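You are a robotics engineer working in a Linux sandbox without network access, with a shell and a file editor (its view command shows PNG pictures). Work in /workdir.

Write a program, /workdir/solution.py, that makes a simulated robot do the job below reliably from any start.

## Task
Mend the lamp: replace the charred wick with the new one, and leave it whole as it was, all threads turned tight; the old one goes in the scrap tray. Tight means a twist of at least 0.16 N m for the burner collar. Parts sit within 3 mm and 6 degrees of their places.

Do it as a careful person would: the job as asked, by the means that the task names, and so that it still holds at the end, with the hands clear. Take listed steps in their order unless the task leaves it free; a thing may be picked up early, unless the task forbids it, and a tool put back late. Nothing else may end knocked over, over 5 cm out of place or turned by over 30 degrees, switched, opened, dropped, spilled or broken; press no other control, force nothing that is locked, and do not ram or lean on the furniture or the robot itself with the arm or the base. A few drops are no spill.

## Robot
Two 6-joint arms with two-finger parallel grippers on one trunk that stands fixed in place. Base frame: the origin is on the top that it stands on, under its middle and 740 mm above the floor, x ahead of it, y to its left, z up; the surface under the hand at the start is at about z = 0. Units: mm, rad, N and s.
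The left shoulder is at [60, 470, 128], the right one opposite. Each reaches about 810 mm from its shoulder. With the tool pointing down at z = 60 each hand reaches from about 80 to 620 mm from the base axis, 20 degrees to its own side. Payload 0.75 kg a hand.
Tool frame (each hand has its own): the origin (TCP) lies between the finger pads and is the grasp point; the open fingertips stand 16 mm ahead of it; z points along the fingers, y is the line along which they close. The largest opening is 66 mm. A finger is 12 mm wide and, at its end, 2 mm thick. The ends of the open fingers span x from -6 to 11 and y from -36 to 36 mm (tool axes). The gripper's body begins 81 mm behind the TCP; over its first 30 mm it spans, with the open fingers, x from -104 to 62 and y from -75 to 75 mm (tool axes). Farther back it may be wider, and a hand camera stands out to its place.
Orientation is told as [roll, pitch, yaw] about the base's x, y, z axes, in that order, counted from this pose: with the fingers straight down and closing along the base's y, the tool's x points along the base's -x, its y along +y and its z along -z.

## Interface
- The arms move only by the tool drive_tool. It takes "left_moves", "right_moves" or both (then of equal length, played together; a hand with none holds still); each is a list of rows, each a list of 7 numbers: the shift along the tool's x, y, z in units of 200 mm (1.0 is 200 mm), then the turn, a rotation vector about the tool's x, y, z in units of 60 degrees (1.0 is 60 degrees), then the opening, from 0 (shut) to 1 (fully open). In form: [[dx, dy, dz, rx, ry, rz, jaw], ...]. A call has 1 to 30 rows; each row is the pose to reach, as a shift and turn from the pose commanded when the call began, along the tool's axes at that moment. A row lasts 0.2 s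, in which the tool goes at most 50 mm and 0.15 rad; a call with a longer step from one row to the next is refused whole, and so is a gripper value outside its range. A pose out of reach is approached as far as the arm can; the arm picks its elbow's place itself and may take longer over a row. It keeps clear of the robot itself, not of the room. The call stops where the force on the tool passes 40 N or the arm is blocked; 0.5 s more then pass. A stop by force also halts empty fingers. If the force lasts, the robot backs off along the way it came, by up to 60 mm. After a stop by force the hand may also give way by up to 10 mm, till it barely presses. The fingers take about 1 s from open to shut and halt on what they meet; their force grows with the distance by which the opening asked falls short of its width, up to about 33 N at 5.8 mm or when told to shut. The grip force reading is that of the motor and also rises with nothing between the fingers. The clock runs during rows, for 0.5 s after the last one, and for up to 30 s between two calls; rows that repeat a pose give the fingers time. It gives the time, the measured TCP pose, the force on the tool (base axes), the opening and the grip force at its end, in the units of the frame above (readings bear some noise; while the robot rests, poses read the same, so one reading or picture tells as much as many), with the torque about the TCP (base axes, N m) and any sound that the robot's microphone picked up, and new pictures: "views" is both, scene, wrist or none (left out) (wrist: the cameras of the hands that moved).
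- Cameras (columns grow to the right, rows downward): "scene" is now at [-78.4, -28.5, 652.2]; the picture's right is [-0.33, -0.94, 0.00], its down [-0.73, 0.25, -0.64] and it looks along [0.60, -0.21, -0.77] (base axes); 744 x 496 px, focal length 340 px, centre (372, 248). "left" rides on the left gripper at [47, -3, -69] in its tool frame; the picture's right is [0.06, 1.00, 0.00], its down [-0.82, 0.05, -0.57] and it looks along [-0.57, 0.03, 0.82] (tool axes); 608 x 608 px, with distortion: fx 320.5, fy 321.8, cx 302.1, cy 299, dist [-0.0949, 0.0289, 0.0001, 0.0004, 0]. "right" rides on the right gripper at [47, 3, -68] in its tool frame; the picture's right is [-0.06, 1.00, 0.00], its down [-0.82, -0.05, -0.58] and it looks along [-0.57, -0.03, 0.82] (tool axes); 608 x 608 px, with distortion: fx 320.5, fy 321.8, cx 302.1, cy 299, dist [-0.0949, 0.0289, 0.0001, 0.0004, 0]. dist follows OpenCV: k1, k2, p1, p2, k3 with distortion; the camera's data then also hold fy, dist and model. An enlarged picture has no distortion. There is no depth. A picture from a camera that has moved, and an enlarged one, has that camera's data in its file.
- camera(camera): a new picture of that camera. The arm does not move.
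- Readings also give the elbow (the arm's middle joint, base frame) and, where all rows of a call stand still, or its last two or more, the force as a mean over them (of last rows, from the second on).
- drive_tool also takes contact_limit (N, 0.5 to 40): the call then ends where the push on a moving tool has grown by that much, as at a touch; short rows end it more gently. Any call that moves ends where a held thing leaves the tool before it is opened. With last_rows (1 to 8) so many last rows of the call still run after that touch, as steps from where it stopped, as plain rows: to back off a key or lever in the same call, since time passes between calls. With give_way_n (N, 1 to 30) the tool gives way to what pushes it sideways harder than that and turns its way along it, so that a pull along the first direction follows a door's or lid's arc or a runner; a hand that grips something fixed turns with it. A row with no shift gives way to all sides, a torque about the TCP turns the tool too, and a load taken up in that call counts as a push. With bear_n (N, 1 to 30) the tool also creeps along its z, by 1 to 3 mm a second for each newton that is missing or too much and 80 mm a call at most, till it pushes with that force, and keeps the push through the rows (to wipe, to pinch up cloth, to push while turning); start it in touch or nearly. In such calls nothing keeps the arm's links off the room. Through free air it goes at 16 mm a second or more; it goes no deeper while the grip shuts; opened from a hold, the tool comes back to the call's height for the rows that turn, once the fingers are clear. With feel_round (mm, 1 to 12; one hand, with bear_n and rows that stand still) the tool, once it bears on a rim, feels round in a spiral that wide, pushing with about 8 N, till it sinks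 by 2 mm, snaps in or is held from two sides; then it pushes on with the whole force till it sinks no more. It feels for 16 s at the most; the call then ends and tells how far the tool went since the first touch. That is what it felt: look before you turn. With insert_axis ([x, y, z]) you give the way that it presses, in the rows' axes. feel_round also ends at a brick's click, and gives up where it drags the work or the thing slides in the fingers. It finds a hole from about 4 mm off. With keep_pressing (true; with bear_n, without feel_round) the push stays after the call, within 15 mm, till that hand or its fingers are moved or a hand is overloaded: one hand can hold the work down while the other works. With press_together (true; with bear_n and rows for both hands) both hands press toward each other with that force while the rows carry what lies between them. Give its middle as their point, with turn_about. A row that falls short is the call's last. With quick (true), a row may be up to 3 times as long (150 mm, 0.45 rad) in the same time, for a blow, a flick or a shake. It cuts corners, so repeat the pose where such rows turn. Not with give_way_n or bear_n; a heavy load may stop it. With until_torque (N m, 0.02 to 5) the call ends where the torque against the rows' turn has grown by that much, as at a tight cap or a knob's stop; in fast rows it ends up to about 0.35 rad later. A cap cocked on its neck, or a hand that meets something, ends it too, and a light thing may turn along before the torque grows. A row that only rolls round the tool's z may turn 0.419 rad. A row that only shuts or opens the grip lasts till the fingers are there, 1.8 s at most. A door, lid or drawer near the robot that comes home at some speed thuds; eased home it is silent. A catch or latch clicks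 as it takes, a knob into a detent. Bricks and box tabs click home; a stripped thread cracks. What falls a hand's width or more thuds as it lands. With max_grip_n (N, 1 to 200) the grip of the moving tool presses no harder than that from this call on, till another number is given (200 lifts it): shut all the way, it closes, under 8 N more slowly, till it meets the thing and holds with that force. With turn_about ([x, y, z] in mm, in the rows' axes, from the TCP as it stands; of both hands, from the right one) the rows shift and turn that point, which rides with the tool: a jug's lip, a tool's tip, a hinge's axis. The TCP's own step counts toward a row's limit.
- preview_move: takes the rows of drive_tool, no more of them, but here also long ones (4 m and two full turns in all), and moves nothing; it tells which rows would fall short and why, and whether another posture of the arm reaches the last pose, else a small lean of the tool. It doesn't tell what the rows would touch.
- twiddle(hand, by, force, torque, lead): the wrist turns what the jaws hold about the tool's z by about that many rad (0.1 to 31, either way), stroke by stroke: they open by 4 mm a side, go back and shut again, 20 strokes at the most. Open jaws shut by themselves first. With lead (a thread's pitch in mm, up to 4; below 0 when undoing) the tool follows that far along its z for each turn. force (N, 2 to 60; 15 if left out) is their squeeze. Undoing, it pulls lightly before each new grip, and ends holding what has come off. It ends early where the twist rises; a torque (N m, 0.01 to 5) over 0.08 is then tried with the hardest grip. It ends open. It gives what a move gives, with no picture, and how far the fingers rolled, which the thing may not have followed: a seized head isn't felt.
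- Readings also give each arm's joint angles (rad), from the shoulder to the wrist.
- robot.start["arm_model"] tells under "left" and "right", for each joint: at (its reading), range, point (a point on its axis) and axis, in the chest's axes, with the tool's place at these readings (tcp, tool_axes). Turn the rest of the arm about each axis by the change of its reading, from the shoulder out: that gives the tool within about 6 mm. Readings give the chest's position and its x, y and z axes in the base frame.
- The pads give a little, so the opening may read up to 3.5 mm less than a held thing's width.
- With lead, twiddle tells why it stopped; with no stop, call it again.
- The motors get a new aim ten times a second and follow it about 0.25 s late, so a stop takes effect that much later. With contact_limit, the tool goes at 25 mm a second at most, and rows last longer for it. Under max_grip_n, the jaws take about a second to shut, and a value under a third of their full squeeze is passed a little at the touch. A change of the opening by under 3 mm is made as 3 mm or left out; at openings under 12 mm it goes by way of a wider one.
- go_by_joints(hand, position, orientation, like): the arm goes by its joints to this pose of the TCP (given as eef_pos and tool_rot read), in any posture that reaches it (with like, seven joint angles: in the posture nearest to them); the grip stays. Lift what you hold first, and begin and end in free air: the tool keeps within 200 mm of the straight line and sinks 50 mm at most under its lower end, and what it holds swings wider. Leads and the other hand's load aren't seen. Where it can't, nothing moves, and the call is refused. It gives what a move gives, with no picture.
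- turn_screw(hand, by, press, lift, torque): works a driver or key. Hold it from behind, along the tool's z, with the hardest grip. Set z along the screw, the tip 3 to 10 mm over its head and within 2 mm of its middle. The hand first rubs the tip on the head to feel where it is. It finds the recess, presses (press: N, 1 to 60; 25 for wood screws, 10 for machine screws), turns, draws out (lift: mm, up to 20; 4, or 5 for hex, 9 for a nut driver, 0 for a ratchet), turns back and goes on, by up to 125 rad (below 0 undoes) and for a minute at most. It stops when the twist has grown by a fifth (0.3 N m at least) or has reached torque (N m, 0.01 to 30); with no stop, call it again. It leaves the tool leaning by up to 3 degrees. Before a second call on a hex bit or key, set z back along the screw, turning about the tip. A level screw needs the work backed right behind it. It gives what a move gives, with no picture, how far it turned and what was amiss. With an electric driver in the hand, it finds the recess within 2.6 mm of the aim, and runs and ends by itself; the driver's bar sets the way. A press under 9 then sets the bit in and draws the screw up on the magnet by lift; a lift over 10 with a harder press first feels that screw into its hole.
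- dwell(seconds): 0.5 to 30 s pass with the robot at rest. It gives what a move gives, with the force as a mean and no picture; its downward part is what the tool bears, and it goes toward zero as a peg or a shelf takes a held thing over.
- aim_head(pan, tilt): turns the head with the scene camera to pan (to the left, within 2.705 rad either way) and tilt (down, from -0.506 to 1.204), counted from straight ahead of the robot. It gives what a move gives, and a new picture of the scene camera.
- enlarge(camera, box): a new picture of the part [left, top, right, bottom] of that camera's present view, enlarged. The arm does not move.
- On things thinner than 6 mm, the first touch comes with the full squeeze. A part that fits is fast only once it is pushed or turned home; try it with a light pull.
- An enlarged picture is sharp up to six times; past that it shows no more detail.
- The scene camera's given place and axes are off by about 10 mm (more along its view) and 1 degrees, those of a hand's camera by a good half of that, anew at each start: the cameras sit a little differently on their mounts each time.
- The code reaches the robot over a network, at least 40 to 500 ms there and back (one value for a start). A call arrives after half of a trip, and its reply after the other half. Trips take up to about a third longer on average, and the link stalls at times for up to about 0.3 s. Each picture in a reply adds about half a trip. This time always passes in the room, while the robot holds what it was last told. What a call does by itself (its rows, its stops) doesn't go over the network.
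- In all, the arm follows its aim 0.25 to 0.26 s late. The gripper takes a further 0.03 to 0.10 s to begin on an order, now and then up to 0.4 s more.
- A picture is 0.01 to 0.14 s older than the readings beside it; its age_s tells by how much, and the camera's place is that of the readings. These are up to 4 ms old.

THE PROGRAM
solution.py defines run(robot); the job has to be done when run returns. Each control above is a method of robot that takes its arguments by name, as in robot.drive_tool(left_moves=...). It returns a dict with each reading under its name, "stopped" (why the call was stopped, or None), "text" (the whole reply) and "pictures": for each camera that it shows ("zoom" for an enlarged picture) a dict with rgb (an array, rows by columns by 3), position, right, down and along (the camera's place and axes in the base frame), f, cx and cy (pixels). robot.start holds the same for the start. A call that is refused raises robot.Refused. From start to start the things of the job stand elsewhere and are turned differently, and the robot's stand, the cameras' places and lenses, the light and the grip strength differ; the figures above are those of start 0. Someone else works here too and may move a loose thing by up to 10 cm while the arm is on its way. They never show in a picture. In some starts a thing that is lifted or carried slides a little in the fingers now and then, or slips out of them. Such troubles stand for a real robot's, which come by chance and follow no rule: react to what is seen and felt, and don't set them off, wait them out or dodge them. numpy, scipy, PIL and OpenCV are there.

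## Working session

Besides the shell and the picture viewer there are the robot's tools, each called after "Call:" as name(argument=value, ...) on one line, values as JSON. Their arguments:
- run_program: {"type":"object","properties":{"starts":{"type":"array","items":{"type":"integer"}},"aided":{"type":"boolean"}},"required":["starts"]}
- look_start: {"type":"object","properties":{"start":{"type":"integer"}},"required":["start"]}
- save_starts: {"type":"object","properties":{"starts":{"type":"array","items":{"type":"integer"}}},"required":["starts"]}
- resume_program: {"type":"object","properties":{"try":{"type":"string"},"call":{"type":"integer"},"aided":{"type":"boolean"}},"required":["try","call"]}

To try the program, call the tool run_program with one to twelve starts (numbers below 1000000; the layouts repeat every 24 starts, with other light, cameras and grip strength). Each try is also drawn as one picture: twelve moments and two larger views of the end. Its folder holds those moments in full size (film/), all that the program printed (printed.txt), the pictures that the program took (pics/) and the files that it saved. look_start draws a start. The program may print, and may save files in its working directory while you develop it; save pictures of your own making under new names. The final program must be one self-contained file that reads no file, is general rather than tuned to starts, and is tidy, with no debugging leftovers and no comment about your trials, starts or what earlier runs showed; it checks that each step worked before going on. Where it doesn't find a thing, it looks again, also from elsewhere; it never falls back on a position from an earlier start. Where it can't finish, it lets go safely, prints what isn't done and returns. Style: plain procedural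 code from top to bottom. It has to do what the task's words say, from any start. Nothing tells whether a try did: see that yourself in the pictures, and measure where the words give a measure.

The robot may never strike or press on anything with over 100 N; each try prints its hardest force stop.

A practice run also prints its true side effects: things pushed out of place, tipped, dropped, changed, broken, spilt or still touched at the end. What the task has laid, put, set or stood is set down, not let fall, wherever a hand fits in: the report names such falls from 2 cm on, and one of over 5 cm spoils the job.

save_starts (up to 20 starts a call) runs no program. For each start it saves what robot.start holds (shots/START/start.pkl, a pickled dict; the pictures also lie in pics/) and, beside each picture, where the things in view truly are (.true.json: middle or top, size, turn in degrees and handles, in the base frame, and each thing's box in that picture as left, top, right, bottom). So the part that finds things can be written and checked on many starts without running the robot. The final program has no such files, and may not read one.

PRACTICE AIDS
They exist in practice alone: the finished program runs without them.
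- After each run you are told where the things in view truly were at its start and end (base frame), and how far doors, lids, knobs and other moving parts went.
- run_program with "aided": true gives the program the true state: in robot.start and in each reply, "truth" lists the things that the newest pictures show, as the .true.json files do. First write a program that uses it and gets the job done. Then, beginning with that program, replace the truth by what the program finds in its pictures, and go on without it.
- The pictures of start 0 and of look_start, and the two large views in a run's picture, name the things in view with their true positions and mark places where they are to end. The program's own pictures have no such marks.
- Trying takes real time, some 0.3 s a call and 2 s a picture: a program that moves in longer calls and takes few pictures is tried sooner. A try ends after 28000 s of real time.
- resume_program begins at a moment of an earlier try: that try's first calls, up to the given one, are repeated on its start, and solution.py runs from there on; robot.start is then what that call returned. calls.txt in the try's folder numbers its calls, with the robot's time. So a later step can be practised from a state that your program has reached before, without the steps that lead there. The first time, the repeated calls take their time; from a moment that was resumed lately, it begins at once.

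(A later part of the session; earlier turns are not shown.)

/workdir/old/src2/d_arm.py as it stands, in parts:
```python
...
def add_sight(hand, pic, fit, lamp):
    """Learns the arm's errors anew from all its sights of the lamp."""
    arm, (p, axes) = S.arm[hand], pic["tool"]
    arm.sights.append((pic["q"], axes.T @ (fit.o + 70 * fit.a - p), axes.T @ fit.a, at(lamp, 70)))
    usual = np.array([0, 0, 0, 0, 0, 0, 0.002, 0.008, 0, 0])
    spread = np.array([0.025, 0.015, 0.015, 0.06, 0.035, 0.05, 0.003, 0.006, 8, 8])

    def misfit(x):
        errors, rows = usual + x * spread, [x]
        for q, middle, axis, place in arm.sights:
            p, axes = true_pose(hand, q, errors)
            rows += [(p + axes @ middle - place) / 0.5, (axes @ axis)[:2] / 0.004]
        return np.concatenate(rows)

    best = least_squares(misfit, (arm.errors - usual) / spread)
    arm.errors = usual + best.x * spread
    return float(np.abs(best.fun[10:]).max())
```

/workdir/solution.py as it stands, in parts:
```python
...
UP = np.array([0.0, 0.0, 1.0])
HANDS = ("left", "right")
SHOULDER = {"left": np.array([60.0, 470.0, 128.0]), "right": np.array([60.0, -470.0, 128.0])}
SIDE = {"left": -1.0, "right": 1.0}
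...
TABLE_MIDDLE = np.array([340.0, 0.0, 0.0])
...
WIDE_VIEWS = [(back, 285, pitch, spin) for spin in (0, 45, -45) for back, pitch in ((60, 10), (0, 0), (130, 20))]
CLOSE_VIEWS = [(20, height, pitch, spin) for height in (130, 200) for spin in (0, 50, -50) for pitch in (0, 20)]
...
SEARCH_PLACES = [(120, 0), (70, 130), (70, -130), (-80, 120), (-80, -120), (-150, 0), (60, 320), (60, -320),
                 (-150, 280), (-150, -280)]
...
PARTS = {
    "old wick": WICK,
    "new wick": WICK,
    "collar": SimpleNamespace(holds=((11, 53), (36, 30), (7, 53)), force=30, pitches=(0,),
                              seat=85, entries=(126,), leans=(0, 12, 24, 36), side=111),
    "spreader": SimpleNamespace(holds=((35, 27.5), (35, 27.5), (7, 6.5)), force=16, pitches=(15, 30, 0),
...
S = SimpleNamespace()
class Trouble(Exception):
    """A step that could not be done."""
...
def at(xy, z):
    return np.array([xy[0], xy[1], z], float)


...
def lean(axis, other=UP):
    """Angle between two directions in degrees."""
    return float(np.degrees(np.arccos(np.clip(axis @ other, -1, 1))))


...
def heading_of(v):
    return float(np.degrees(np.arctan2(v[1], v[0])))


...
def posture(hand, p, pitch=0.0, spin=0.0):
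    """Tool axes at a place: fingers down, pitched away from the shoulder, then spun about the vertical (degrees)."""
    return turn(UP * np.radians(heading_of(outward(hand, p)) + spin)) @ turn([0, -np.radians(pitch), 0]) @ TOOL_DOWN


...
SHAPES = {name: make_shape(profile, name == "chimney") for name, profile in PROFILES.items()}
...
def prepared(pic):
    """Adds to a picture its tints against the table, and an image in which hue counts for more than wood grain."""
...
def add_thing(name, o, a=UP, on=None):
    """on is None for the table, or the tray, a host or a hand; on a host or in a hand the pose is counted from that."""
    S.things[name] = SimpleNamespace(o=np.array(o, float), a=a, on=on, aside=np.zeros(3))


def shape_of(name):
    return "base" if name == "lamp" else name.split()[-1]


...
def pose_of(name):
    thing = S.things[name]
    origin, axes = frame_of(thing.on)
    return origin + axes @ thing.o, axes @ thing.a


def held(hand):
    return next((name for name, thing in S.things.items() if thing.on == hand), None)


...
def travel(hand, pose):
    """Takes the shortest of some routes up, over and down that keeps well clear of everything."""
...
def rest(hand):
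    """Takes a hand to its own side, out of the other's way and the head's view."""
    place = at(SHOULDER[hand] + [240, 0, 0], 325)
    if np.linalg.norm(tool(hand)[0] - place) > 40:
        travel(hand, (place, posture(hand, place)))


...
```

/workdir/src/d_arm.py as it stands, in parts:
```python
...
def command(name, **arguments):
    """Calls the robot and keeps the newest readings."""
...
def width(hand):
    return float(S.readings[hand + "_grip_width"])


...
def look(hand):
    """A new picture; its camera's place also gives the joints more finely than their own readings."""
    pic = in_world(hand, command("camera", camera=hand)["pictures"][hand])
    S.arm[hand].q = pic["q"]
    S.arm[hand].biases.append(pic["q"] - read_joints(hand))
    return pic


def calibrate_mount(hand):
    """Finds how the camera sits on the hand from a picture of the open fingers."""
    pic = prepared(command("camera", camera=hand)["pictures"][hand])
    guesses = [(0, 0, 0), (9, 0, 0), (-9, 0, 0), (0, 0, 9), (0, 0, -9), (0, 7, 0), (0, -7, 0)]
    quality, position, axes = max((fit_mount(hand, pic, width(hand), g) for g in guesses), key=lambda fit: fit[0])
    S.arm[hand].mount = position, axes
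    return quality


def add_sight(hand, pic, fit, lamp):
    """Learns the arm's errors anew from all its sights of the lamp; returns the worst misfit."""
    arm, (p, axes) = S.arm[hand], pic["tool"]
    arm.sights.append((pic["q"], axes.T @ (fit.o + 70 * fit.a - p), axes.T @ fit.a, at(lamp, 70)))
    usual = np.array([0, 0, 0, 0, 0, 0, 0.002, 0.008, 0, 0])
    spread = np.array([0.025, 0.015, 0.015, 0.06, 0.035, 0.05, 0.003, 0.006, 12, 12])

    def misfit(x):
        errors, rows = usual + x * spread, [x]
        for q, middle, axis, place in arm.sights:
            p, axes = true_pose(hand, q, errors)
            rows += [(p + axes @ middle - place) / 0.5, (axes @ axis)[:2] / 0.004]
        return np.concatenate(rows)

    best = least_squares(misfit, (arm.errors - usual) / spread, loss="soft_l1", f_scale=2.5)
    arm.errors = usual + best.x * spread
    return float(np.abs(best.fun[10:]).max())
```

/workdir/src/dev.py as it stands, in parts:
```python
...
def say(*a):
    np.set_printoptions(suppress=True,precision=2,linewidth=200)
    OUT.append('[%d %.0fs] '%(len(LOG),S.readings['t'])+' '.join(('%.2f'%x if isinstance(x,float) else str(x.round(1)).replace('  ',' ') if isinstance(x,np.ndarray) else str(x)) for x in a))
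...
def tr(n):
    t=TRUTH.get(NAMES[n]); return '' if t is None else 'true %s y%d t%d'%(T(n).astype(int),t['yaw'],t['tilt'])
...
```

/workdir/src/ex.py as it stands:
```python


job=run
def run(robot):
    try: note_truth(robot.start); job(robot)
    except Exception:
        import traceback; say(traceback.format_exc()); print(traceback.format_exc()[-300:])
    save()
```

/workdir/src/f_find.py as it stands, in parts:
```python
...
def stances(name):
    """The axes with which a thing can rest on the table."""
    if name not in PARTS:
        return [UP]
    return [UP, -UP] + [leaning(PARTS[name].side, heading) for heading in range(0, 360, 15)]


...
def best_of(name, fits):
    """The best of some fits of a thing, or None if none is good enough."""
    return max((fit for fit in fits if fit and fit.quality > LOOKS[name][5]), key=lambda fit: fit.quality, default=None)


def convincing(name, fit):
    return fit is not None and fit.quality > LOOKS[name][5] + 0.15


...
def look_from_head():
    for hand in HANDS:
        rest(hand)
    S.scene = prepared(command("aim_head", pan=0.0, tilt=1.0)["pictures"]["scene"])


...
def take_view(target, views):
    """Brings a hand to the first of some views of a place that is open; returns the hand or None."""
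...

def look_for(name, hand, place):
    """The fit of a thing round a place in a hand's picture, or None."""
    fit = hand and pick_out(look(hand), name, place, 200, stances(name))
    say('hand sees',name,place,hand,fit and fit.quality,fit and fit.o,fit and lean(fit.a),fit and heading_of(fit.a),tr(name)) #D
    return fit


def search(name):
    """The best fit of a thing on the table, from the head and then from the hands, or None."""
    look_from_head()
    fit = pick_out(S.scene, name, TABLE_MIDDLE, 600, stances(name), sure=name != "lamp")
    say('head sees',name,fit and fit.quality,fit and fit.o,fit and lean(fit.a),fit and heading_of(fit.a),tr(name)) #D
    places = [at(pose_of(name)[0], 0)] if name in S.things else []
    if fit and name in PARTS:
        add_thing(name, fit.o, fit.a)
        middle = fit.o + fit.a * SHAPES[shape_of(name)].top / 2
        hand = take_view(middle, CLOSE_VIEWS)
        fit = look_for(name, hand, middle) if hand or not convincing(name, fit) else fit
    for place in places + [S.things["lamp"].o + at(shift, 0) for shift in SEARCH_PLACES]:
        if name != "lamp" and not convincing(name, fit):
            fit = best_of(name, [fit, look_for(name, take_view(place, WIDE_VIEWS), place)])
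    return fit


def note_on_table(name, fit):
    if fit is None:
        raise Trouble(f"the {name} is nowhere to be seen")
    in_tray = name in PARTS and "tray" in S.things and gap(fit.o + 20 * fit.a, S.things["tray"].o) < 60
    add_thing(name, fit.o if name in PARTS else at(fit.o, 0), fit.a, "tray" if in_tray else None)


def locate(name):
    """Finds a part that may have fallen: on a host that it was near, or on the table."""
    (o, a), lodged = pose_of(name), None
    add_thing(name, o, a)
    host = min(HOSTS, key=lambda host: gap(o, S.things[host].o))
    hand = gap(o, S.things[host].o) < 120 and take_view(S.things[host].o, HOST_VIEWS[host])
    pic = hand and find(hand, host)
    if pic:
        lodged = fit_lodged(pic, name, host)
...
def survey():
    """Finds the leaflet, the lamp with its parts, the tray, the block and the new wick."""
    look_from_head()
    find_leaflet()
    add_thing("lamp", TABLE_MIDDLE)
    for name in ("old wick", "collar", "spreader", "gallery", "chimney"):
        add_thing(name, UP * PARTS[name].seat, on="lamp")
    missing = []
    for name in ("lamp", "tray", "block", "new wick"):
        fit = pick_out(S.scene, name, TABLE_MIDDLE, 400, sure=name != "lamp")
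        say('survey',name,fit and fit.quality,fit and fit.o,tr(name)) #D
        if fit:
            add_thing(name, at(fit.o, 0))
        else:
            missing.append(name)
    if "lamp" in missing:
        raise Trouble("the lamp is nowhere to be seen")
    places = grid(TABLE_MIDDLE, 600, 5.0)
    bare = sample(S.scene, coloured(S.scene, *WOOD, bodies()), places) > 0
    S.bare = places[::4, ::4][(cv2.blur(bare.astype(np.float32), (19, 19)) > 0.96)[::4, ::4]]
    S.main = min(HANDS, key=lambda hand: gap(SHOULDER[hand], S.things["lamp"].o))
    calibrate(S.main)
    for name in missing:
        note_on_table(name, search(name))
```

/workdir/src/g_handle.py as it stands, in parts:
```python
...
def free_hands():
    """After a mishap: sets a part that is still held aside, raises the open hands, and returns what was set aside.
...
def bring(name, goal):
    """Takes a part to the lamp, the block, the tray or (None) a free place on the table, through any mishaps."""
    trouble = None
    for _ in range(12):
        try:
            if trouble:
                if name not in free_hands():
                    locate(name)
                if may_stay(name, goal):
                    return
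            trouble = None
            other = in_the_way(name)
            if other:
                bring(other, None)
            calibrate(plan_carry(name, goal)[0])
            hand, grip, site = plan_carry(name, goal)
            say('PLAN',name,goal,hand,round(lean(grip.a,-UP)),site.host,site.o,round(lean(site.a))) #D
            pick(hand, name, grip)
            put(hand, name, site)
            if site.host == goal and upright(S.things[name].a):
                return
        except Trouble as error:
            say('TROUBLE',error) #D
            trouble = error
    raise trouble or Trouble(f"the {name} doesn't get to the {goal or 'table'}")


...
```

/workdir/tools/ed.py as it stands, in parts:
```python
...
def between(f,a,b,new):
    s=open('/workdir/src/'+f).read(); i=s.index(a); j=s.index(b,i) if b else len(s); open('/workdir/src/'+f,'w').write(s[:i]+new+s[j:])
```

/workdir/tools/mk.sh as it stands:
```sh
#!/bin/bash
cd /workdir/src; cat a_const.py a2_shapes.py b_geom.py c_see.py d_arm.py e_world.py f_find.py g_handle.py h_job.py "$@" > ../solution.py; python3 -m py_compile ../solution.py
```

```bash
cd /workdir && cat > tools/e_last.py <<'E'
from tools.ed import sub, between
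between('d_arm.py','def calibrate_mount(hand):','def add_sight(', '''def calibrate_mount(hand):
    """Finds how the camera sits on the hand from a picture of the open fingers, if need be over other ground."""
    guesses = [(0, 0, 0), (9, 0, 0), (-9, 0, 0), (0, 0, 9), (0, 0, -9), (0, 7, 0), (0, -7, 0)]
    for least in (0.6, 0.5, 0.4):
        pic = prepared(command("camera", camera=hand)["pictures"][hand])
        quality, *mount = max((fit_mount(hand, pic, width(hand), guess) for guess in guesses), key=lambda fit: fit[0])
        say('mount',hand,quality) #D
        if quality > least:
            S.arm[hand].mount = mount
            return
        rest(hand)
    raise Trouble(f"the {hand} hand's camera doesn't show its fingers")


''')
sub('d_arm.py','sights of the lamp; returns the worst misfit."""','sights of the lamp."""')
sub('d_arm.py','    return float(np.abs(best.fun[10:]).max())\n','')
between('f_find.py','def look_for(name, hand, place):','def note_on_table(', '''def look_for(name, hand, place):
    """The fit of a thing round a place in a hand's picture, or None."""
    return hand and pick_out(look(hand), name, place, 200, stances(name))


def find_lamp():
    """The fit of the lamp in the head's picture, or else in one from an empty hand that stays high above it."""
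    fit = pick_out(S.scene, "lamp", TABLE_MIDDLE, 400, sure=False)
    for inward in (130, 330):
        for hand in HANDS:
            if fit is None and not held(hand):
                place = at(SHOULDER[hand] + [200, SIDE[hand] * inward, 0], 325)
                travel(hand, (place, posture(hand, place, 15)))
                fit = pick_out(look(hand), "lamp", TABLE_MIDDLE, 400, sure=False)
                say('hand sees lamp',hand,fit and fit.quality,fit and fit.o,tr('lamp')) #D
                rest(hand)
    return fit


def search(name):
    """The best fit of a thing on the table, from the head and then from the hands, or None."""
    look_from_head()
    if name == "lamp":
        return find_lamp()
    fit = pick_out(S.scene, name, TABLE_MIDDLE, 600, stances(name))
    say('head sees',name,fit and fit.quality,fit and fit.o,fit and lean(fit.a),fit and heading_of(fit.a),tr(name)) #D
    places = [at(pose_of(name)[0], 0)] if name in S.things else []
    if fit and name in PARTS:
        add_thing(name, fit.o, fit.a)
        middle = fit.o + fit.a * SHAPES[shape_of(name)].top / 2
        hand = take_view(middle, CLOSE_VIEWS)
        fit = look_for(name, hand, middle) if hand or not convincing(name, fit) else fit
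    for place in places + [S.things["lamp"].o + at(shift, 0) for shift in SEARCH_PLACES]:
        if not convincing(name, fit):
            fit = best_of(name, [fit, look_for(name, take_view(place, WIDE_VIEWS), place)])
    return fit


''')
sub('f_find.py','''    missing = []
    for name in ("lamp", "tray", "block", "new wick"):
        fit = pick_out(S.scene, name, TABLE_MIDDLE, 400, sure=name != "lamp")
''','''    note_on_table("lamp", find_lamp())
    missing = []
    for name in ("tray", "block", "new wick"):
        fit = pick_out(S.scene, name, TABLE_MIDDLE, 400)
''')
sub('f_find.py','''    if "lamp" in missing:
        raise Trouble("the lamp is nowhere to be seen")
''','')
sub('f_find.py','''    add_thing(name, fit.o if name in PARTS else at(fit.o, 0), fit.a, "tray" if in_tray else None)
''','''    o, a = (fit.o, fit.a) if name in PARTS else (at(fit.o, 0), UP)
    add_thing(name, o, a, "tray" if in_tray else None)
''')
sub('g_handle.py','''            say('TROUBLE',error) #D
            trouble = error
    raise trouble or''','''            say('TROUBLE',error) #D
            print(f"Mishap with the {name}: {error}.")
            trouble = error
    raise trouble or''')
sub('g_handle.py','''            say('TROUBLE',error) #D
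            trouble = error
        free_hands()''','''            say('TROUBLE',error) #D
            print(f"Mishap with the collar: {error}.")
            trouble = error
        free_hands()''')
E
PYTHONPATH=$PYTHONPATH:. python tools/e_last.py && cat > src/x7.py <<'E'


_pick_out=pick_out; _fit_mount=fit_mount; CALLS=[0]
def pick_out(pic,name,*a,**k):
    if name=='lamp' and pic is S.scene: return None
    return _pick_out(pic,name,*a,**k)
def fit_mount(hand,pic,opening,guess):
    q,p,ax=_fit_mount(hand,pic,opening,guess)
    CALLS[0]+=1
    return (q*0.5 if (CALLS[0]-1)//7%2==0 else q),p,ax
STEPS=STEPS[:1]
E
tools/mk.sh dev.py ex.py x7.py; grep -n "\.mount" solution.py
```

```text
657:    position, axes = S.arm[hand].mount
678:            S.arm[hand].mount = mount
1415:    return refine(placed(pic, *S.arm[hand].mount), [(shape_of(name), 0.0)], o, a, others, slack, tilt)
```

Call:
run_program(starts=[55,60,65], aided=true)

```text
start 55: the program ran to its end; ended at 150 s after 65 calls; force stops 0; side effects: none; picture: runs/033_start55/film.png
truly, at the start (base frame, mm): oil lamp base middle [357.0, -43.0, 71.0], turned -111.0 degrees; new wick middle [83.0, -75.0, 28.0], turned 112.0 degrees; flame spreader middle [357.0, -43.0, 142.0], turned -111.0 degrees; chimney gallery middle [357.0, -43.0, 111.0], turned -111.0 degrees; glass chimney middle [357.0, -43.0, 178.0], turned -111.0 degrees; burner collar middle [357.0, -43.0, 108.0], turned -111.0 degrees; charred wick middle [357.0, -43.0, 113.0], turned -111.0 degrees; scrap tray top [356.0, -233.0, 4.0], turned -61.0 degrees; scrap tray middle [356.0, -233.0, 15.0], turned -61.0 degrees; spreader block middle [350.0, 170.0, 12.0], turned -90.0 degrees
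truly, at the end (base frame, mm): oil lamp base middle [357.0, -43.0, 71.0], turned -111.0 degrees; new wick middle [83.0, -75.0, 28.0], turned 112.0 degrees; flame spreader middle [357.0, -43.0, 142.0], turned -111.0 degrees; chimney gallery middle [357.0, -44.0, 111.0], turned -111.0 degrees; glass chimney middle [494.0, -450.0, 75.0], turned -165.0 degrees; burner collar middle [357.0, -43.0, 108.0], turned -111.0 degrees; charred wick middle [357.0, -43.0, 113.0], turned -111.0 degrees; scrap tray top [356.0, -233.0, 4.0], turned -61.0 degrees; scrap tray middle [356.0, -233.0, 15.0], turned -61.0 degrees; spreader block middle [350.0, 170.0, 12.0], turned -90.0 degrees
The lamp has its new wick and is whole again; the charred wick is in the scrap tray.

start 60: the program ran to its end; ended at 124 s after 59 calls; force stops 0; side effects: none; picture: runs/033_start60/film.png
truly, at the start (base frame, mm): oil lamp base middle [207.0, 104.0, 71.0], turned -132.0 degrees; new wick middle [471.0, -29.0, 28.0], turned -75.0 degrees; flame spreader middle [207.0, 104.0, 142.0], turned -132.0 degrees; chimney gallery middle [207.0, 104.0, 111.0], turned -132.0 degrees; glass chimney middle [207.0, 104.0, 178.0], turned -132.0 degrees; burner collar middle [207.0, 104.0, 108.0], turned -132.0 degrees; charred wick middle [207.0, 104.0, 113.0], turned -132.0 degrees; scrap tray top [332.0, -174.0, 4.0], turned -73.0 degrees; spreader block middle [400.0, 270.0, 12.0], turned -90.0 degrees; lamp leaflet middle [627.0, 238.0, 133.0], turned -79.0 degrees; scrap tray middle [332.0, -174.0, 15.0], turned -73.0 degrees
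truly, at the end (base frame, mm): oil lamp base middle [207.0, 104.0, 71.0], turned -132.0 degrees; new wick middle [471.0, -29.0, 28.0], turned -75.0 degrees; flame spreader middle [207.0, 104.0, 142.0], turned -132.0 degrees; chimney gallery middle [207.0, 105.0, 111.0], turned -132.0 degrees; glass chimney middle [354.0, 520.0, 75.0], turned -56.0 degrees; burner collar middle [207.0, 104.0, 108.0], turned -132.0 degrees; charred wick middle [207.0, 104.0, 113.0], turned -132.0 degrees; scrap tray top [332.0, -174.0, 4.0], turned -73.0 degrees; spreader block middle [400.0, 270.0, 12.0], turned -90.0 degrees; scrap tray middle [332.0, -174.0, 15.0], turned -73.0 degrees
The lamp has its new wick and is whole again; the charred wick is in the scrap tray.

start 65: the program ran to its end; ended at 131 s after 62 calls; force stops 0; side effects: none; picture: runs/033_start65/film.png
truly, at the start (base frame, mm): oil lamp base middle [390.0, 143.0, 71.0], turned -93.0 degrees; new wick middle [202.0, 30.0, 28.0], turned -43.0 degrees; flame spreader middle [390.0, 143.0, 142.0], turned -93.0 degrees; chimney gallery middle [390.0, 143.0, 111.0], turned -93.0 degrees; glass chimney middle [390.0, 143.0, 178.0], turned -93.0 degrees; burner collar middle [390.0, 143.0, 108.0], turned -93.0 degrees; charred wick middle [390.0, 143.0, 113.0], turned -93.0 degrees; scrap tray top [284.0, -232.0, 4.0], turned -105.0 degrees; spreader block middle [400.0, 270.0, 12.0], turned -90.0 degrees; scrap tray middle [284.0, -232.0, 15.0], turned -105.0 degrees; lamp leaflet middle [611.0, 188.0, 133.0], turned -92.0 degrees
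truly, at the end (base frame, mm): oil lamp base middle [390.0, 143.0, 71.0], turned -93.0 degrees; new wick middle [202.0, 30.0, 28.0], turned -43.0 degrees; flame spreader middle [390.0, 143.0, 142.0], turned -93.0 degrees; chimney gallery middle [390.0, 143.0, 111.0], turned -93.0 degrees; glass chimney middle [380.0, 532.0, 75.0], turned -36.0 degrees; burner collar middle [390.0, 143.0, 108.0], turned -93.0 degrees; charred wick middle [390.0, 143.0, 113.0], turned -93.0 degrees; scrap tray top [284.0, -232.0, 4.0], turned -105.0 degrees; spreader block middle [400.0, 270.0, 12.0], turned -90.0 degrees; scrap tray middle [284.0, -232.0, 15.0], turned -105.0 degrees
The lamp has its new wick and is whole again; the charred wick is in the scrap tray.
```

```bash
cd /workdir && for d in runs/033*; do echo $d; grep -h "mount\|sees lamp\|survey\|TROUBLE" $d/say.txt | cut -c1-150; done; tools/final.sh
```

```text
runs/033_start55
[2 1s] mount left 0.36
[3 1s] mount left 0.73
[5 4s] mount right 0.37
[7 8s] mount right 0.75
[10 14s] hand sees lamp left None None true [357 -43   0] y-111 t0
[13 21s] hand sees lamp right None None true [357 -43   0] y-111 t0
[16 30s] hand sees lamp left 0.64 [346.7 -51.5  1.9] true [357 -43   0] y-111 t0
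[17 35s] survey tray 0.71 [ 366.7 -233.3  0. ] true [ 356 -233    0] y-61 t0
[18 35s] survey block 0.80 [355.7 171.5  0. ] true [350 170   0] y-90 t0
[22 35s] survey new wick 0.67 [ 84.4 -75.7  0.1] true [ 83 -75   0] y112 t0
runs/033_start60
[2 1s] mount left 0.38
[4 6s] mount left 0.77
[6 7s] mount right 0.38
[7 7s] mount right 0.76
[10 13s] hand sees lamp left 0.67 [217.2 102.5 -4.8] true [207 104   0] y-132 t0
[11 17s] survey tray 0.75 [ 340. -156.7  0. ] true [ 332 -174    0] y-73 t0
[12 17s] survey block 0.84 [405.3 298.3  0. ] true [400 270   0] y-90 t0
[16 17s] survey new wick 0.60 [475.5 -7.2  0.3] true [471 -29   0] y-75 t0
runs/033_start65
[2 1s] mount left 0.39
[4 6s] mount left 0.75
[6 7s] mount right 0.39
[8 13s] mount right 0.83
[11 18s] hand sees lamp left 0.64 [365.8 131.4 -3.9] true [390 143   0] y-93 t0
[12 22s] survey tray 0.78 [ 303.3 -240.   0. ] true [ 284 -232    0] y-105 t0
[13 22s] survey block 0.79 [406.7 263.6 -0. ] true [400 270   0] y-90 t0
[17 22s] survey new wick 0.66 [212.6 27.6 -0.4] true [202  30   0] y-43 t0
unused []
undefined top spin
undefined top back
undefined top pitch
undefined top height
undefined top name
undefined top profile
1868 lines 
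```

Call:
run_program(starts=[114,115,116,117,118,119,120,121,122,123,124,125])

```text
start 114: the program ran to its end; ended at 1293 s after 715 calls; force stops 0; side effects: none; picture: runs/034_start114/film.png
truly, at the start (base frame, mm): oil lamp base middle [413.0, 99.0, 71.0], turned -102.0 degrees; new wick middle [250.0, -14.0, 28.0], turned 173.0 degrees; flame spreader middle [413.0, 99.0, 142.0], turned -102.0 degrees; chimney gallery middle [413.0, 99.0, 111.0], turned -102.0 degrees; glass chimney middle [413.0, 99.0, 178.0], turned -102.0 degrees; burner collar middle [413.0, 99.0, 108.0], turned -102.0 degrees; charred wick middle [413.0, 99.0, 113.0], turned -102.0 degrees; scrap tray top [323.0, -217.0, 4.0], turned -90.0 degrees; scrap tray middle [323.0, -217.0, 15.0], turned -90.0 degrees; spreader block middle [400.0, 270.0, 12.0], turned -90.0 degrees
truly, at the end (base frame, mm): oil lamp base middle [413.0, 99.0, 71.0], turned -102.0 degrees; new wick middle [413.0, 100.0, 113.0], turned -164.0 degrees; flame spreader middle [413.0, 99.0, 142.0], turned -102.0 degrees; chimney gallery middle [413.0, 99.0, 111.0], turned -94.0 degrees; glass chimney middle [413.0, 98.0, 178.0], turned -93.0 degrees; burner collar middle [413.0, 99.0, 108.0], turned -33.0 degrees; charred wick middle [327.0, -218.0, 32.0], turned -173.0 degrees; scrap tray top [323.0, -217.0, 4.0], turned -90.0 degrees; spreader block middle [399.0, 270.0, 12.0], turned -90.0 degrees; scrap tray middle [323.0, -217.0, 15.0], turned -90.0 degrees
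The collar is turned down with 0.51 N m.
The lamp has its new wick and is whole again; the charred wick is in the scrap tray.

start 115: the program ran to its end; ended at 1105 s after 782 calls; force stops 0; side effects: none; picture: runs/034_start115/film.png
truly, at the start (base frame, mm): oil lamp base middle [338.0, 31.0, 71.0], turned -72.0 degrees; new wick middle [149.0, -28.0, 28.0], turned -41.0 degrees; flame spreader middle [338.0, 31.0, 142.0], turned -72.0 degrees; chimney gallery middle [338.0, 31.0, 111.0], turned -72.0 degrees; glass chimney middle [338.0, 31.0, 178.0], turned -72.0 degrees; burner collar middle [338.0, 31.0, 108.0], turned -72.0 degrees; charred wick middle [338.0, 31.0, 113.0], turned -72.0 degrees; scrap tray top [454.0, -188.0, 4.0], turned -175.0 degrees; spreader block middle [400.0, 170.0, 12.0], turned -90.0 degrees; scrap tray middle [454.0, -188.0, 15.0], turned -175.0 degrees
truly, at the end (base frame, mm): oil lamp base middle [340.0, 36.0, 71.0], turned -68.0 degrees; new wick middle [340.0, 36.0, 113.0], turned -20.0 degrees; flame spreader middle [340.0, 35.0, 142.0], turned -71.0 degrees; chimney gallery middle [340.0, 36.0, 111.0], turned -64.0 degrees; glass chimney middle [340.0, 36.0, 178.0], turned -72.0 degrees; burner collar middle [340.0, 36.0, 108.0], turned -100.0 degrees; charred wick middle [446.0, -189.0, 32.0], turned -94.0 degrees; scrap tray top [455.0, -188.0, 4.0], turned -175.0 degrees; spreader block middle [399.0, 170.0, 12.0], turned -90.0 degrees
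The collar is turned down with 0.57 N m.
The lamp has its new wick and is whole again; the charred wick is in the scrap tray.

start 116: the program ran to its end; ended at 1079 s after 742 calls; force stops 0; side effects: none; picture: runs/034_start116/film.png
truly, at the start (base frame, mm): oil lamp base middle [396.0, 78.0, 71.0], turned -89.0 degrees; new wick middle [446.0, -122.0, 28.0], turned -54.0 degrees; flame spreader middle [396.0, 78.0, 142.0], turned -89.0 degrees; chimney gallery middle [396.0, 78.0, 111.0], turned -89.0 degrees; glass chimney middle [396.0, 78.0, 178.0], turned -89.0 degrees; burner collar middle [396.0, 78.0, 108.0], turned -89.0 degrees; charred wick middle [396.0, 78.0, 113.0], turned -89.0 degrees; scrap tray top [193.0, -102.0, 4.0], turned 41.0 degrees; spreader block middle [350.0, 220.0, 12.0], turned -90.0 degrees; scrap tray middle [193.0, -102.0, 15.0], turned 41.0 degrees; lamp leaflet middle [600.0, 41.0, 133.0], turned -91.0 degrees
truly, at the end (base frame, mm): oil lamp base middle [396.0, 78.0, 71.0], turned -89.0 degrees; new wick middle [396.0, 78.0, 113.0], turned -96.0 degrees; flame spreader middle [395.0, 78.0, 142.0], turned -89.0 degrees; chimney gallery middle [395.0, 78.0, 111.0], turned -90.0 degrees; glass chimney middle [395.0, 78.0, 178.0], turned -89.0 degrees; burner collar middle [396.0, 78.0, 108.0], turned 23.0 degrees; charred wick middle [188.0, -109.0, 32.0], turned -116.0 degrees; scrap tray top [193.0, -102.0, 4.0], turned 41.0 degrees; spreader block middle [350.0, 220.0, 12.0], turned -90.0 degrees
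The collar is turned down with 0.64 N m.
Mishap with the gallery: the gallery sticks on its way down.
The lamp has its new wick and is whole again; the charred wick is in the scrap tray.

start 117: the program ran to its end; ended at 1005 s after 647 calls; force stops 0; side effects: none; picture: runs/034_start117/film.png
truly, at the start (base frame, mm): oil lamp base middle [421.0, 137.0, 71.0], turned -109.0 degrees; new wick middle [257.0, 102.0, 28.0], turned 145.0 degrees; flame spreader middle [421.0, 137.0, 142.0], turned -109.0 degrees; chimney gallery middle [421.0, 137.0, 111.0], turned -109.0 degrees; glass chimney middle [421.0, 137.0, 178.0], turned -109.0 degrees; burner collar middle [421.0, 137.0, 108.0], turned -109.0 degrees; charred wick middle [421.0, 137.0, 113.0], turned -109.0 degrees; scrap tray top [166.0, -41.0, 4.0], turned -49.0 degrees; spreader block middle [400.0, 270.0, 12.0], turned -90.0 degrees; scrap tray middle [166.0, -41.0, 15.0], turned -49.0 degrees; lamp leaflet middle [643.0, 115.0, 133.0], turned -90.0 degrees
truly, at the end (base frame, mm): oil lamp base middle [419.0, 137.0, 71.0], turned -110.0 degrees; new wick middle [419.0, 137.0, 113.0], turned 166.0 degrees; flame spreader middle [419.0, 138.0, 142.0], turned -108.0 degrees; chimney gallery middle [420.0, 137.0, 111.0], turned -113.0 degrees; glass chimney middle [421.0, 137.0, 178.0], turned -110.0 degrees; burner collar middle [419.0, 137.0, 108.0], turned -59.0 degrees; charred wick middle [168.0, -36.0, 32.0], turned -148.0 degrees; scrap tray top [166.0, -41.0, 4.0], turned -49.0 degrees; spreader block middle [401.0, 269.0, 12.0], turned -90.0 degrees
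The collar is turned down with 0.71 N m.
The lamp has its new wick and is whole again; the charred wick is in the scrap tray.

start 118: the program ran to its end; ended at 1121 s after 692 calls; force stops 0; side effects: none; picture: runs/034_start118/film.png
truly, at the start (base frame, mm): oil lamp base middle [303.0, 37.0, 71.0], turned -92.0 degrees; new wick middle [100.0, -10.0, 28.0], turned 48.0 degrees; flame spreader middle [303.0, 37.0, 142.0], turned -92.0 degrees; chimney gallery middle [303.0, 37.0, 111.0], turned -92.0 degrees; glass chimney middle [303.0, 37.0, 178.0], turned -92.0 degrees; burner collar middle [303.0, 37.0, 108.0], turned -92.0 degrees; charred wick middle [303.0, 37.0, 113.0], turned -92.0 degrees; scrap tray top [483.0, -124.0, 4.0], turned -75.0 degrees; spreader block middle [400.0, 270.0, 12.0], turned -90.0 degrees; scrap tray middle [483.0, -124.0, 15.0], turned -75.0 degrees; lamp leaflet middle [595.0, 222.0, 133.0], turned -83.0 degrees
truly, at the end (base frame, mm): oil lamp base middle [301.0, 38.0, 71.0], turned -93.0 degrees; new wick middle [301.0, 39.0, 113.0], turned 155.0 degrees; flame spreader middle [301.0, 39.0, 142.0], turned -92.0 degrees; chimney gallery middle [301.0, 39.0, 111.0], turned -91.0 degrees; glass chimney middle [301.0, 39.0, 178.0], turned -91.0 degrees; burner collar middle [301.0, 38.0, 108.0], turned 107.0 degrees; charred wick middle [483.0, -122.0, 32.0], turned -115.0 degrees; scrap tray top [483.0, -124.0, 4.0], turned -75.0 degrees; spreader block middle [399.0, 270.0, 12.0], turned -90.0 degrees; lamp leaflet middle [595.0, 222.0, 133.0], turned -83.0 degrees
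The collar is turned down with 0.67 N m.
The lamp has its new wick and is whole again; the charred wick is in the scrap tray.

start 119: the program ran to its end; ended at 1117 s after 746 calls; force stops 0; side effects: none; picture: runs/034_start119/film.png
truly, at the start (base frame, mm): oil lamp base middle [432.0, 144.0, 71.0], turned -98.0 degrees; new wick middle [290.0, 130.0, 28.0], turned 126.0 degrees; flame spreader middle [432.0, 144.0, 142.0], turned -98.0 degrees; chimney gallery middle [432.0, 144.0, 111.0], turned -98.0 degrees; glass chimney middle [432.0, 144.0, 178.0], turned -98.0 degrees; burner collar middle [432.0, 144.0, 108.0], turned -98.0 degrees; charred wick middle [432.0, 144.0, 113.0], turned -98.0 degrees; scrap tray top [433.0, -150.0, 4.0], turned -90.0 degrees; spreader block middle [400.0, 270.0, 12.0], turned -90.0 degrees; lamp leaflet middle [649.0, 158.0, 133.0], turned -83.0 degrees
truly, at the end (base frame, mm): oil lamp base middle [431.0, 144.0, 71.0], turned -99.0 degrees; new wick middle [431.0, 144.0, 113.0], turned -134.0 degrees; flame spreader middle [430.0, 144.0, 142.0], turned -100.0 degrees; chimney gallery middle [431.0, 144.0, 111.0], turned -63.0 degrees; glass chimney middle [431.0, 144.0, 178.0], turned -98.0 degrees; burner collar middle [431.0, 144.0, 108.0], turned -46.0 degrees; charred wick middle [449.0, -157.0, 32.0], turned -156.0 degrees; scrap tray top [433.0, -150.0, 4.0], turned -90.0 degrees; spreader block middle [400.0, 269.0, 12.0], turned -90.0 degrees
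The collar is turned down with 0.51 N m.
Mishap with the gallery: the gallery sticks on its way down.
The lamp has its new wick and is whole again; the charred wick is in the scrap tray.

start 120: the program ran to its end; ended at 1121 s after 694 calls; force stops 0; side effects: none; picture: runs/034_start120/film.png
truly, at the start (base frame, mm): oil lamp base middle [338.0, 31.0, 71.0], turned -83.0 degrees; new wick middle [381.0, -114.0, 28.0], turned 149.0 degrees; flame spreader middle [338.0, 31.0, 142.0], turned -83.0 degrees; chimney gallery middle [338.0, 31.0, 111.0], turned -84.0 degrees; glass chimney middle [338.0, 31.0, 178.0], turned -84.0 degrees; burner collar middle [338.0, 31.0, 108.0], turned -83.0 degrees; charred wick middle [338.0, 31.0, 113.0], turned -83.0 degrees; scrap tray top [282.0, -198.0, 4.0], turned -94.0 degrees; scrap tray middle [282.0, -198.0, 15.0], turned -94.0 degrees; spreader block middle [400.0, 220.0, 12.0], turned -90.0 degrees; lamp leaflet middle [596.0, -1.0, 133.0], turned -99.0 degrees
truly, at the end (base frame, mm): oil lamp base middle [338.0, 32.0, 71.0], turned -84.0 degrees; new wick middle [338.0, 31.0, 113.0], turned 162.0 degrees; flame spreader middle [339.0, 32.0, 142.0], turned -83.0 degrees; chimney gallery middle [338.0, 31.0, 111.0], turned -82.0 degrees; glass chimney middle [339.0, 31.0, 178.0], turned -82.0 degrees; burner collar middle [338.0, 32.0, 108.0], turned 23.0 degrees; charred wick middle [299.0, -202.0, 32.0], turned -96.0 degrees; scrap tray top [282.0, -197.0, 4.0], turned -94.0 degrees; spreader block middle [400.0, 219.0, 12.0], turned -90.0 degrees; scrap tray middle [282.0, -197.0, 15.0], turned -94.0 degrees
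The collar is turned down with 0.59 N m.
The lamp has its new wick and is whole again; the charred wick is in the scrap tray.

start 121: the program ran to its end; ended at 940 s after 646 calls; force stops 0; side effects: none; picture: runs/034_start121/film.png
truly, at the start (base frame, mm): oil lamp base middle [238.0, 98.0, 71.0], turned -91.0 degrees; new wick middle [168.0, -67.0, 28.0], turned -29.0 degrees; flame spreader middle [238.0, 98.0, 142.0], turned -91.0 degrees; chimney gallery middle [238.0, 98.0, 111.0], turned -91.0 degrees; glass chimney middle [238.0, 98.0, 178.0], turned -91.0 degrees; burner collar middle [238.0, 98.0, 108.0], turned -91.0 degrees; charred wick middle [238.0, 98.0, 113.0], turned -91.0 degrees; scrap tray top [349.0, -234.0, 4.0], turned -94.0 degrees; spreader block middle [350.0, 220.0, 12.0], turned -90.0 degrees; scrap tray middle [349.0, -234.0, 15.0], turned -94.0 degrees; lamp leaflet middle [578.0, 92.0, 133.0], turned -81.0 degrees
truly, at the end (base frame, mm): oil lamp base middle [238.0, 98.0, 71.0], turned -91.0 degrees; new wick middle [239.0, 98.0, 113.0], turned -17.0 degrees; flame spreader middle [238.0, 98.0, 142.0], turned -91.0 degrees; chimney gallery middle [239.0, 98.0, 111.0], turned -91.0 degrees; glass chimney middle [239.0, 98.0, 178.0], turned -90.0 degrees; burner collar middle [238.0, 98.0, 108.0], turned 6.0 degrees; charred wick middle [368.0, -242.0, 32.0], turned -100.0 degrees; scrap tray top [349.0, -234.0, 4.0], turned -94.0 degrees; scrap tray middle [349.0, -234.0, 15.0], turned -94.0 degrees; spreader block middle [350.0, 219.0, 12.0], turned -90.0 degrees
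The collar is turned down with 0.52 N m.
The lamp has its new wick and is whole again; the charred wick is in the scrap tray.

start 122: the program ran to its end; ended at 1021 s after 694 calls; force stops 0; side effects: none; picture: runs/034_start122/film.png
truly, at the start (base frame, mm): oil lamp base middle [231.0, 56.0, 71.0], turned -87.0 degrees; new wick middle [254.0, -74.0, 28.0], turned 91.0 degrees; flame spreader middle [231.0, 56.0, 142.0], turned -87.0 degrees; chimney gallery middle [231.0, 56.0, 111.0], turned -87.0 degrees; glass chimney middle [231.0, 56.0, 178.0], turned -87.0 degrees; burner collar middle [231.0, 56.0, 108.0], turned -87.0 degrees; charred wick middle [231.0, 56.0, 113.0], turned -87.0 degrees; scrap tray top [230.0, -264.0, 4.0], turned -115.0 degrees; spreader block middle [350.0, 220.0, 12.0], turned -90.0 degrees; scrap tray middle [230.0, -264.0, 15.0], turned -115.0 degrees; lamp leaflet middle [617.0, -32.0, 133.0], turned -87.0 degrees
truly, at the end (base frame, mm): oil lamp base middle [231.0, 56.0, 71.0], turned -87.0 degrees; new wick middle [232.0, 55.0, 113.0], turned 108.0 degrees; flame spreader middle [231.0, 55.0, 142.0], turned -87.0 degrees; chimney gallery middle [231.0, 56.0, 111.0], turned -87.0 degrees; glass chimney middle [230.0, 56.0, 178.0], turned -86.0 degrees; burner collar middle [231.0, 56.0, 108.0], turned -15.0 degrees; charred wick middle [231.0, -271.0, 32.0], turned -110.0 degrees; scrap tray top [230.0, -264.0, 4.0], turned -115.0 degrees; scrap tray middle [230.0, -264.0, 15.0], turned -115.0 degrees; spreader block middle [350.0, 220.0, 12.0], turned -90.0 degrees
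The collar is turned down with 0.52 N m.
The lamp has its new wick and is whole again; the charred wick is in the scrap tray.

start 123: the program ran to its end; ended at 982 s after 663 calls; force stops 0; side effects: none; picture: runs/034_start123/film.png
truly, at the start (base frame, mm): oil lamp base middle [249.0, 171.0, 71.0], turned -119.0 degrees; new wick middle [436.0, 161.0, 28.0], turned -55.0 degrees; flame spreader middle [249.0, 171.0, 142.0], turned -119.0 degrees; chimney gallery middle [249.0, 171.0, 111.0], turned -119.0 degrees; glass chimney middle [249.0, 171.0, 178.0], turned -119.0 degrees; burner collar middle [249.0, 171.0, 108.0], turned -119.0 degrees; scrap tray top [321.0, -200.0, 4.0], turned -105.0 degrees; spreader block middle [400.0, 270.0, 12.0], turned -90.0 degrees; scrap tray middle [321.0, -200.0, 15.0], turned -105.0 degrees; lamp leaflet middle [631.0, 149.0, 133.0], turned -92.0 degrees
truly, at the end (base frame, mm): oil lamp base middle [249.0, 171.0, 71.0], turned -119.0 degrees; new wick middle [249.0, 171.0, 113.0], turned -72.0 degrees; flame spreader middle [248.0, 170.0, 142.0], turned -119.0 degrees; chimney gallery middle [249.0, 171.0, 111.0], turned -112.0 degrees; glass chimney middle [249.0, 171.0, 178.0], turned -119.0 degrees; burner collar middle [249.0, 171.0, 108.0], turned -125.0 degrees; charred wick middle [319.0, -200.0, 32.0], turned -141.0 degrees; scrap tray top [321.0, -200.0, 4.0], turned -105.0 degrees; spreader block middle [400.0, 269.0, 12.0], turned -90.0 degrees; scrap tray middle [321.0, -200.0, 15.0], turned -105.0 degrees
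The collar is turned down with 0.54 N m.
The lamp has its new wick and is whole again; the charred wick is in the scrap tray.

start 124: the program ran to its end; ended at 1209 s after 739 calls; force stops 0; side effects: none; picture: runs/034_start124/film.png
truly, at the start (base frame, mm): oil lamp base middle [319.0, 123.0, 71.0], turned -92.0 degrees; new wick middle [457.0, -30.0, 28.0], turned 14.0 degrees; flame spreader middle [319.0, 123.0, 142.0], turned -92.0 degrees; chimney gallery middle [319.0, 123.0, 111.0], turned -92.0 degrees; glass chimney middle [319.0, 123.0, 178.0], turned -92.0 degrees; burner collar middle [319.0, 123.0, 108.0], turned -92.0 degrees; charred wick middle [319.0, 123.0, 113.0], turned -92.0 degrees; scrap tray top [327.0, -202.0, 4.0], turned -108.0 degrees; spreader block middle [400.0, 270.0, 12.0], turned -90.0 degrees; lamp leaflet middle [616.0, 230.0, 133.0], turned -88.0 degrees; scrap tray middle [327.0, -202.0, 15.0], turned -108.0 degrees
truly, at the end (base frame, mm): oil lamp base middle [319.0, 123.0, 71.0], turned -92.0 degrees; new wick middle [319.0, 123.0, 113.0], turned -19.0 degrees; flame spreader middle [320.0, 123.0, 142.0], turned -91.0 degrees; chimney gallery middle [319.0, 122.0, 111.0], turned -87.0 degrees; glass chimney middle [320.0, 122.0, 178.0], turned -93.0 degrees; burner collar middle [319.0, 123.0, 108.0], turned 172.0 degrees; charred wick middle [347.0, -218.0, 32.0], turned -157.0 degrees; scrap tray top [327.0, -202.0, 4.0], turned -108.0 degrees; spreader block middle [399.0, 270.0, 12.0], turned -90.0 degrees; scrap tray middle [327.0, -202.0, 15.0], turned -108.0 degrees
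Mishap with the collar: the left arm was stopped: stopped in row 12 (left hand): the held thing left the tool; the commanded pose is now the measured one.
The collar is turned down with 0.64 N m.
The lamp has its new wick and is whole again; the charred wick is in the scrap tray.

start 125: the program ran to its end; ended at 1066 s after 637 calls; force stops 0; side effects: none; picture: runs/034_start125/film.png
truly, at the start (base frame, mm): oil lamp base middle [333.0, 107.0, 71.0], turned -45.0 degrees; new wick middle [102.0, -67.0, 28.0], turned -57.0 degrees; flame spreader middle [333.0, 107.0, 142.0], turned -45.0 degrees; chimney gallery middle [333.0, 107.0, 111.0], turned -45.0 degrees; glass chimney middle [333.0, 107.0, 178.0], turned -45.0 degrees; burner collar middle [333.0, 107.0, 108.0], turned -45.0 degrees; charred wick middle [333.0, 107.0, 113.0], turned -45.0 degrees; scrap tray top [340.0, -149.0, 4.0], turned -116.0 degrees; spreader block middle [350.0, 270.0, 12.0], turned -90.0 degrees; scrap tray middle [340.0, -149.0, 15.0], turned -116.0 degrees; lamp leaflet middle [590.0, 96.0, 133.0], turned -97.0 degrees
truly, at the end (base frame, mm): oil lamp base middle [332.0, 107.0, 71.0], turned -46.0 degrees; new wick middle [333.0, 107.0, 113.0], turned 59.0 degrees; flame spreader middle [332.0, 108.0, 142.0], turned -45.0 degrees; chimney gallery middle [333.0, 107.0, 111.0], turned -47.0 degrees; glass chimney middle [334.0, 107.0, 178.0], turned -44.0 degrees; burner collar middle [332.0, 107.0, 108.0], turned 71.0 degrees; charred wick middle [331.0, -151.0, 32.0], turned -61.0 degrees; scrap tray top [340.0, -150.0, 4.0], turned -116.0 degrees; spreader block middle [350.0, 270.0, 12.0], turned -90.0 degrees
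The collar is turned down with 0.54 N m.
The lamp has its new wick and is whole again; the charred wick is in the scrap tray.
```

View /workdir/runs/034_start124/film.png

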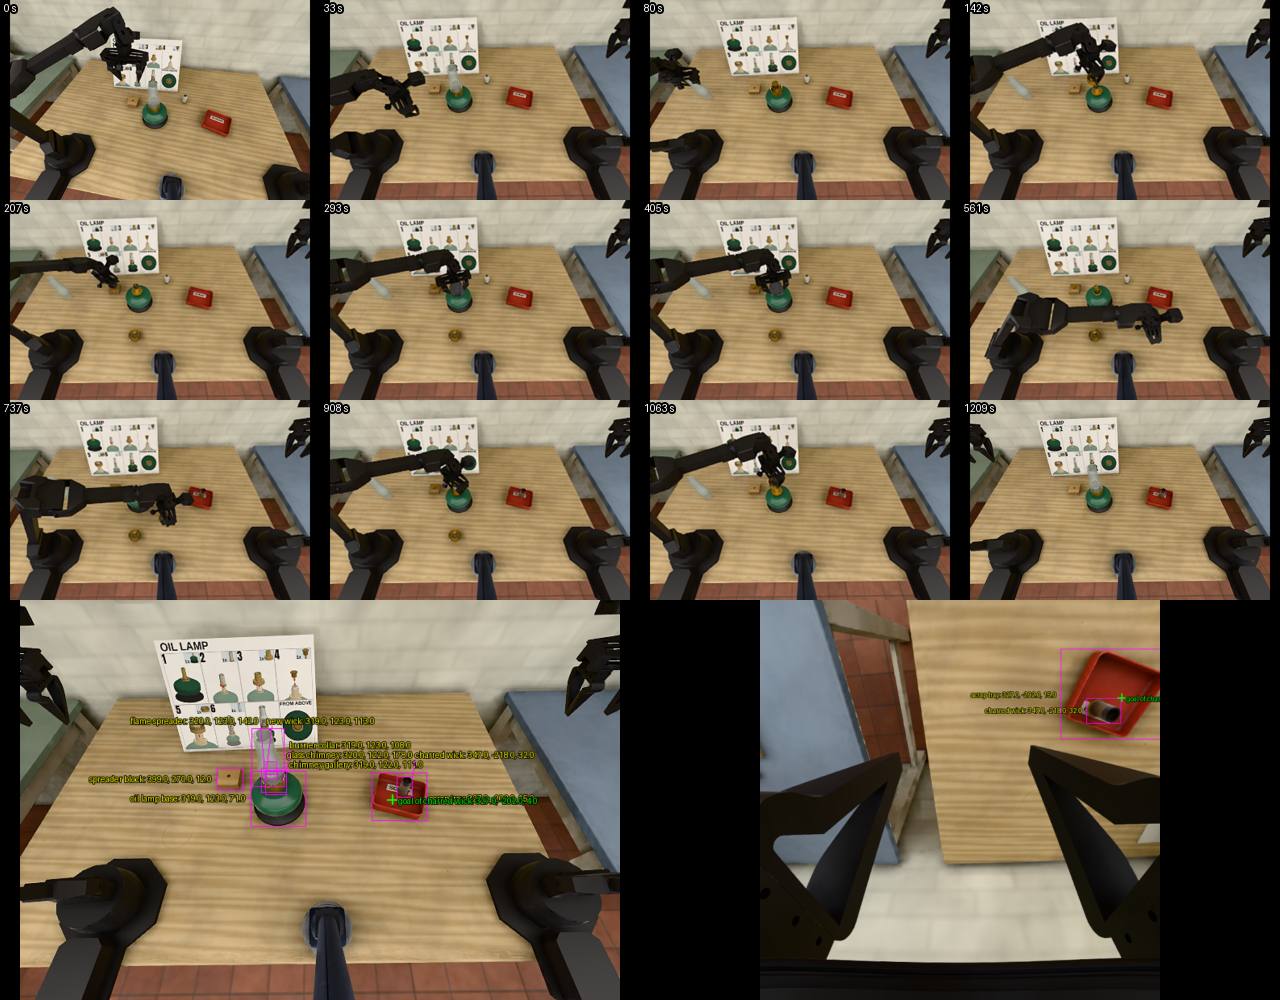

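```bash
cd /workdir && for s in 124 116 119 115; do echo "== $s"; grep -n "aim_head" runs/034_start$s/calls.txt | tr '\n' ';'; echo; ls runs/034_start$s/pics | grep png | wc -l; ls runs/034_start$s/pics | grep "scene.png\|zoom.png" | tr '\n' ' '; echo; done; cat tools/mont.py | head -30; cat runs/034_start124/pics/$(ls runs/034_start124/pics | grep left.json | sed -n 50p)
```

```text
== 124
6:6 8.1 s aim_head;
251
000_scene.png 007_scene.png 008_zoom.png 009_zoom.png 010_zoom.png 011_zoom.png 012_zoom.png 013_zoom.png 
== 116
7:7 12.2 s aim_head;
266
000_scene.png 008_scene.png 009_zoom.png 010_zoom.png 011_zoom.png 012_zoom.png 013_zoom.png 014_zoom.png 
== 119
6:6 7.3 s aim_head;
270
000_scene.png 007_scene.png 008_zoom.png 009_zoom.png 010_zoom.png 011_zoom.png 
== 115
7:7 12.0 s aim_head;
280
000_scene.png 008_scene.png 009_zoom.png 010_zoom.png 011_zoom.png 012_zoom.png 013_zoom.png 014_zoom.png 
import sys, glob
from PIL import Image, ImageDraw
def mont(files, out, cols=2, w=None, label=True):
    ims=[Image.open(f).convert('RGB') for f in files]
    if w: ims=[i.resize((w,int(i.height*w/i.width)),Image.LANCZOS) for i in ims]
    W=max(i.width for i in ims); H=max(i.height for i in ims)
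    rows=(len(ims)+cols-1)//cols
    M=Image.new('RGB',(W*cols,H*rows))
    for k,i in enumerate(ims):
        if label: ImageDraw.Draw(i).text((3,3),files[k].split('/')[-1],fill=(255,0,255))
        M.paste(i,((k%cols)*W,(k//cols)*H))
    M.save(out)
if __name__=='__main__':
    cols=int(sys.argv[1]); w=int(sys.argv[2])
    mont(sys.argv[3:],'/workdir/view/a.png',cols,w or None)
{"position": [290.3, 160.0, 197.0], "right": [0.7519, 0.6593, -0.0052], "down": [0.5468, -0.619, 0.5638], "along": [0.3685, -0.4268, -0.8258], "f": 320.5, "cx": 302.1, "cy": 299.0, "fy": 321.8, "dist": [-0.0949, 0.0289, 0.0001, 0.0004, 0], "model": "radial", "age_s": 0.041}
```

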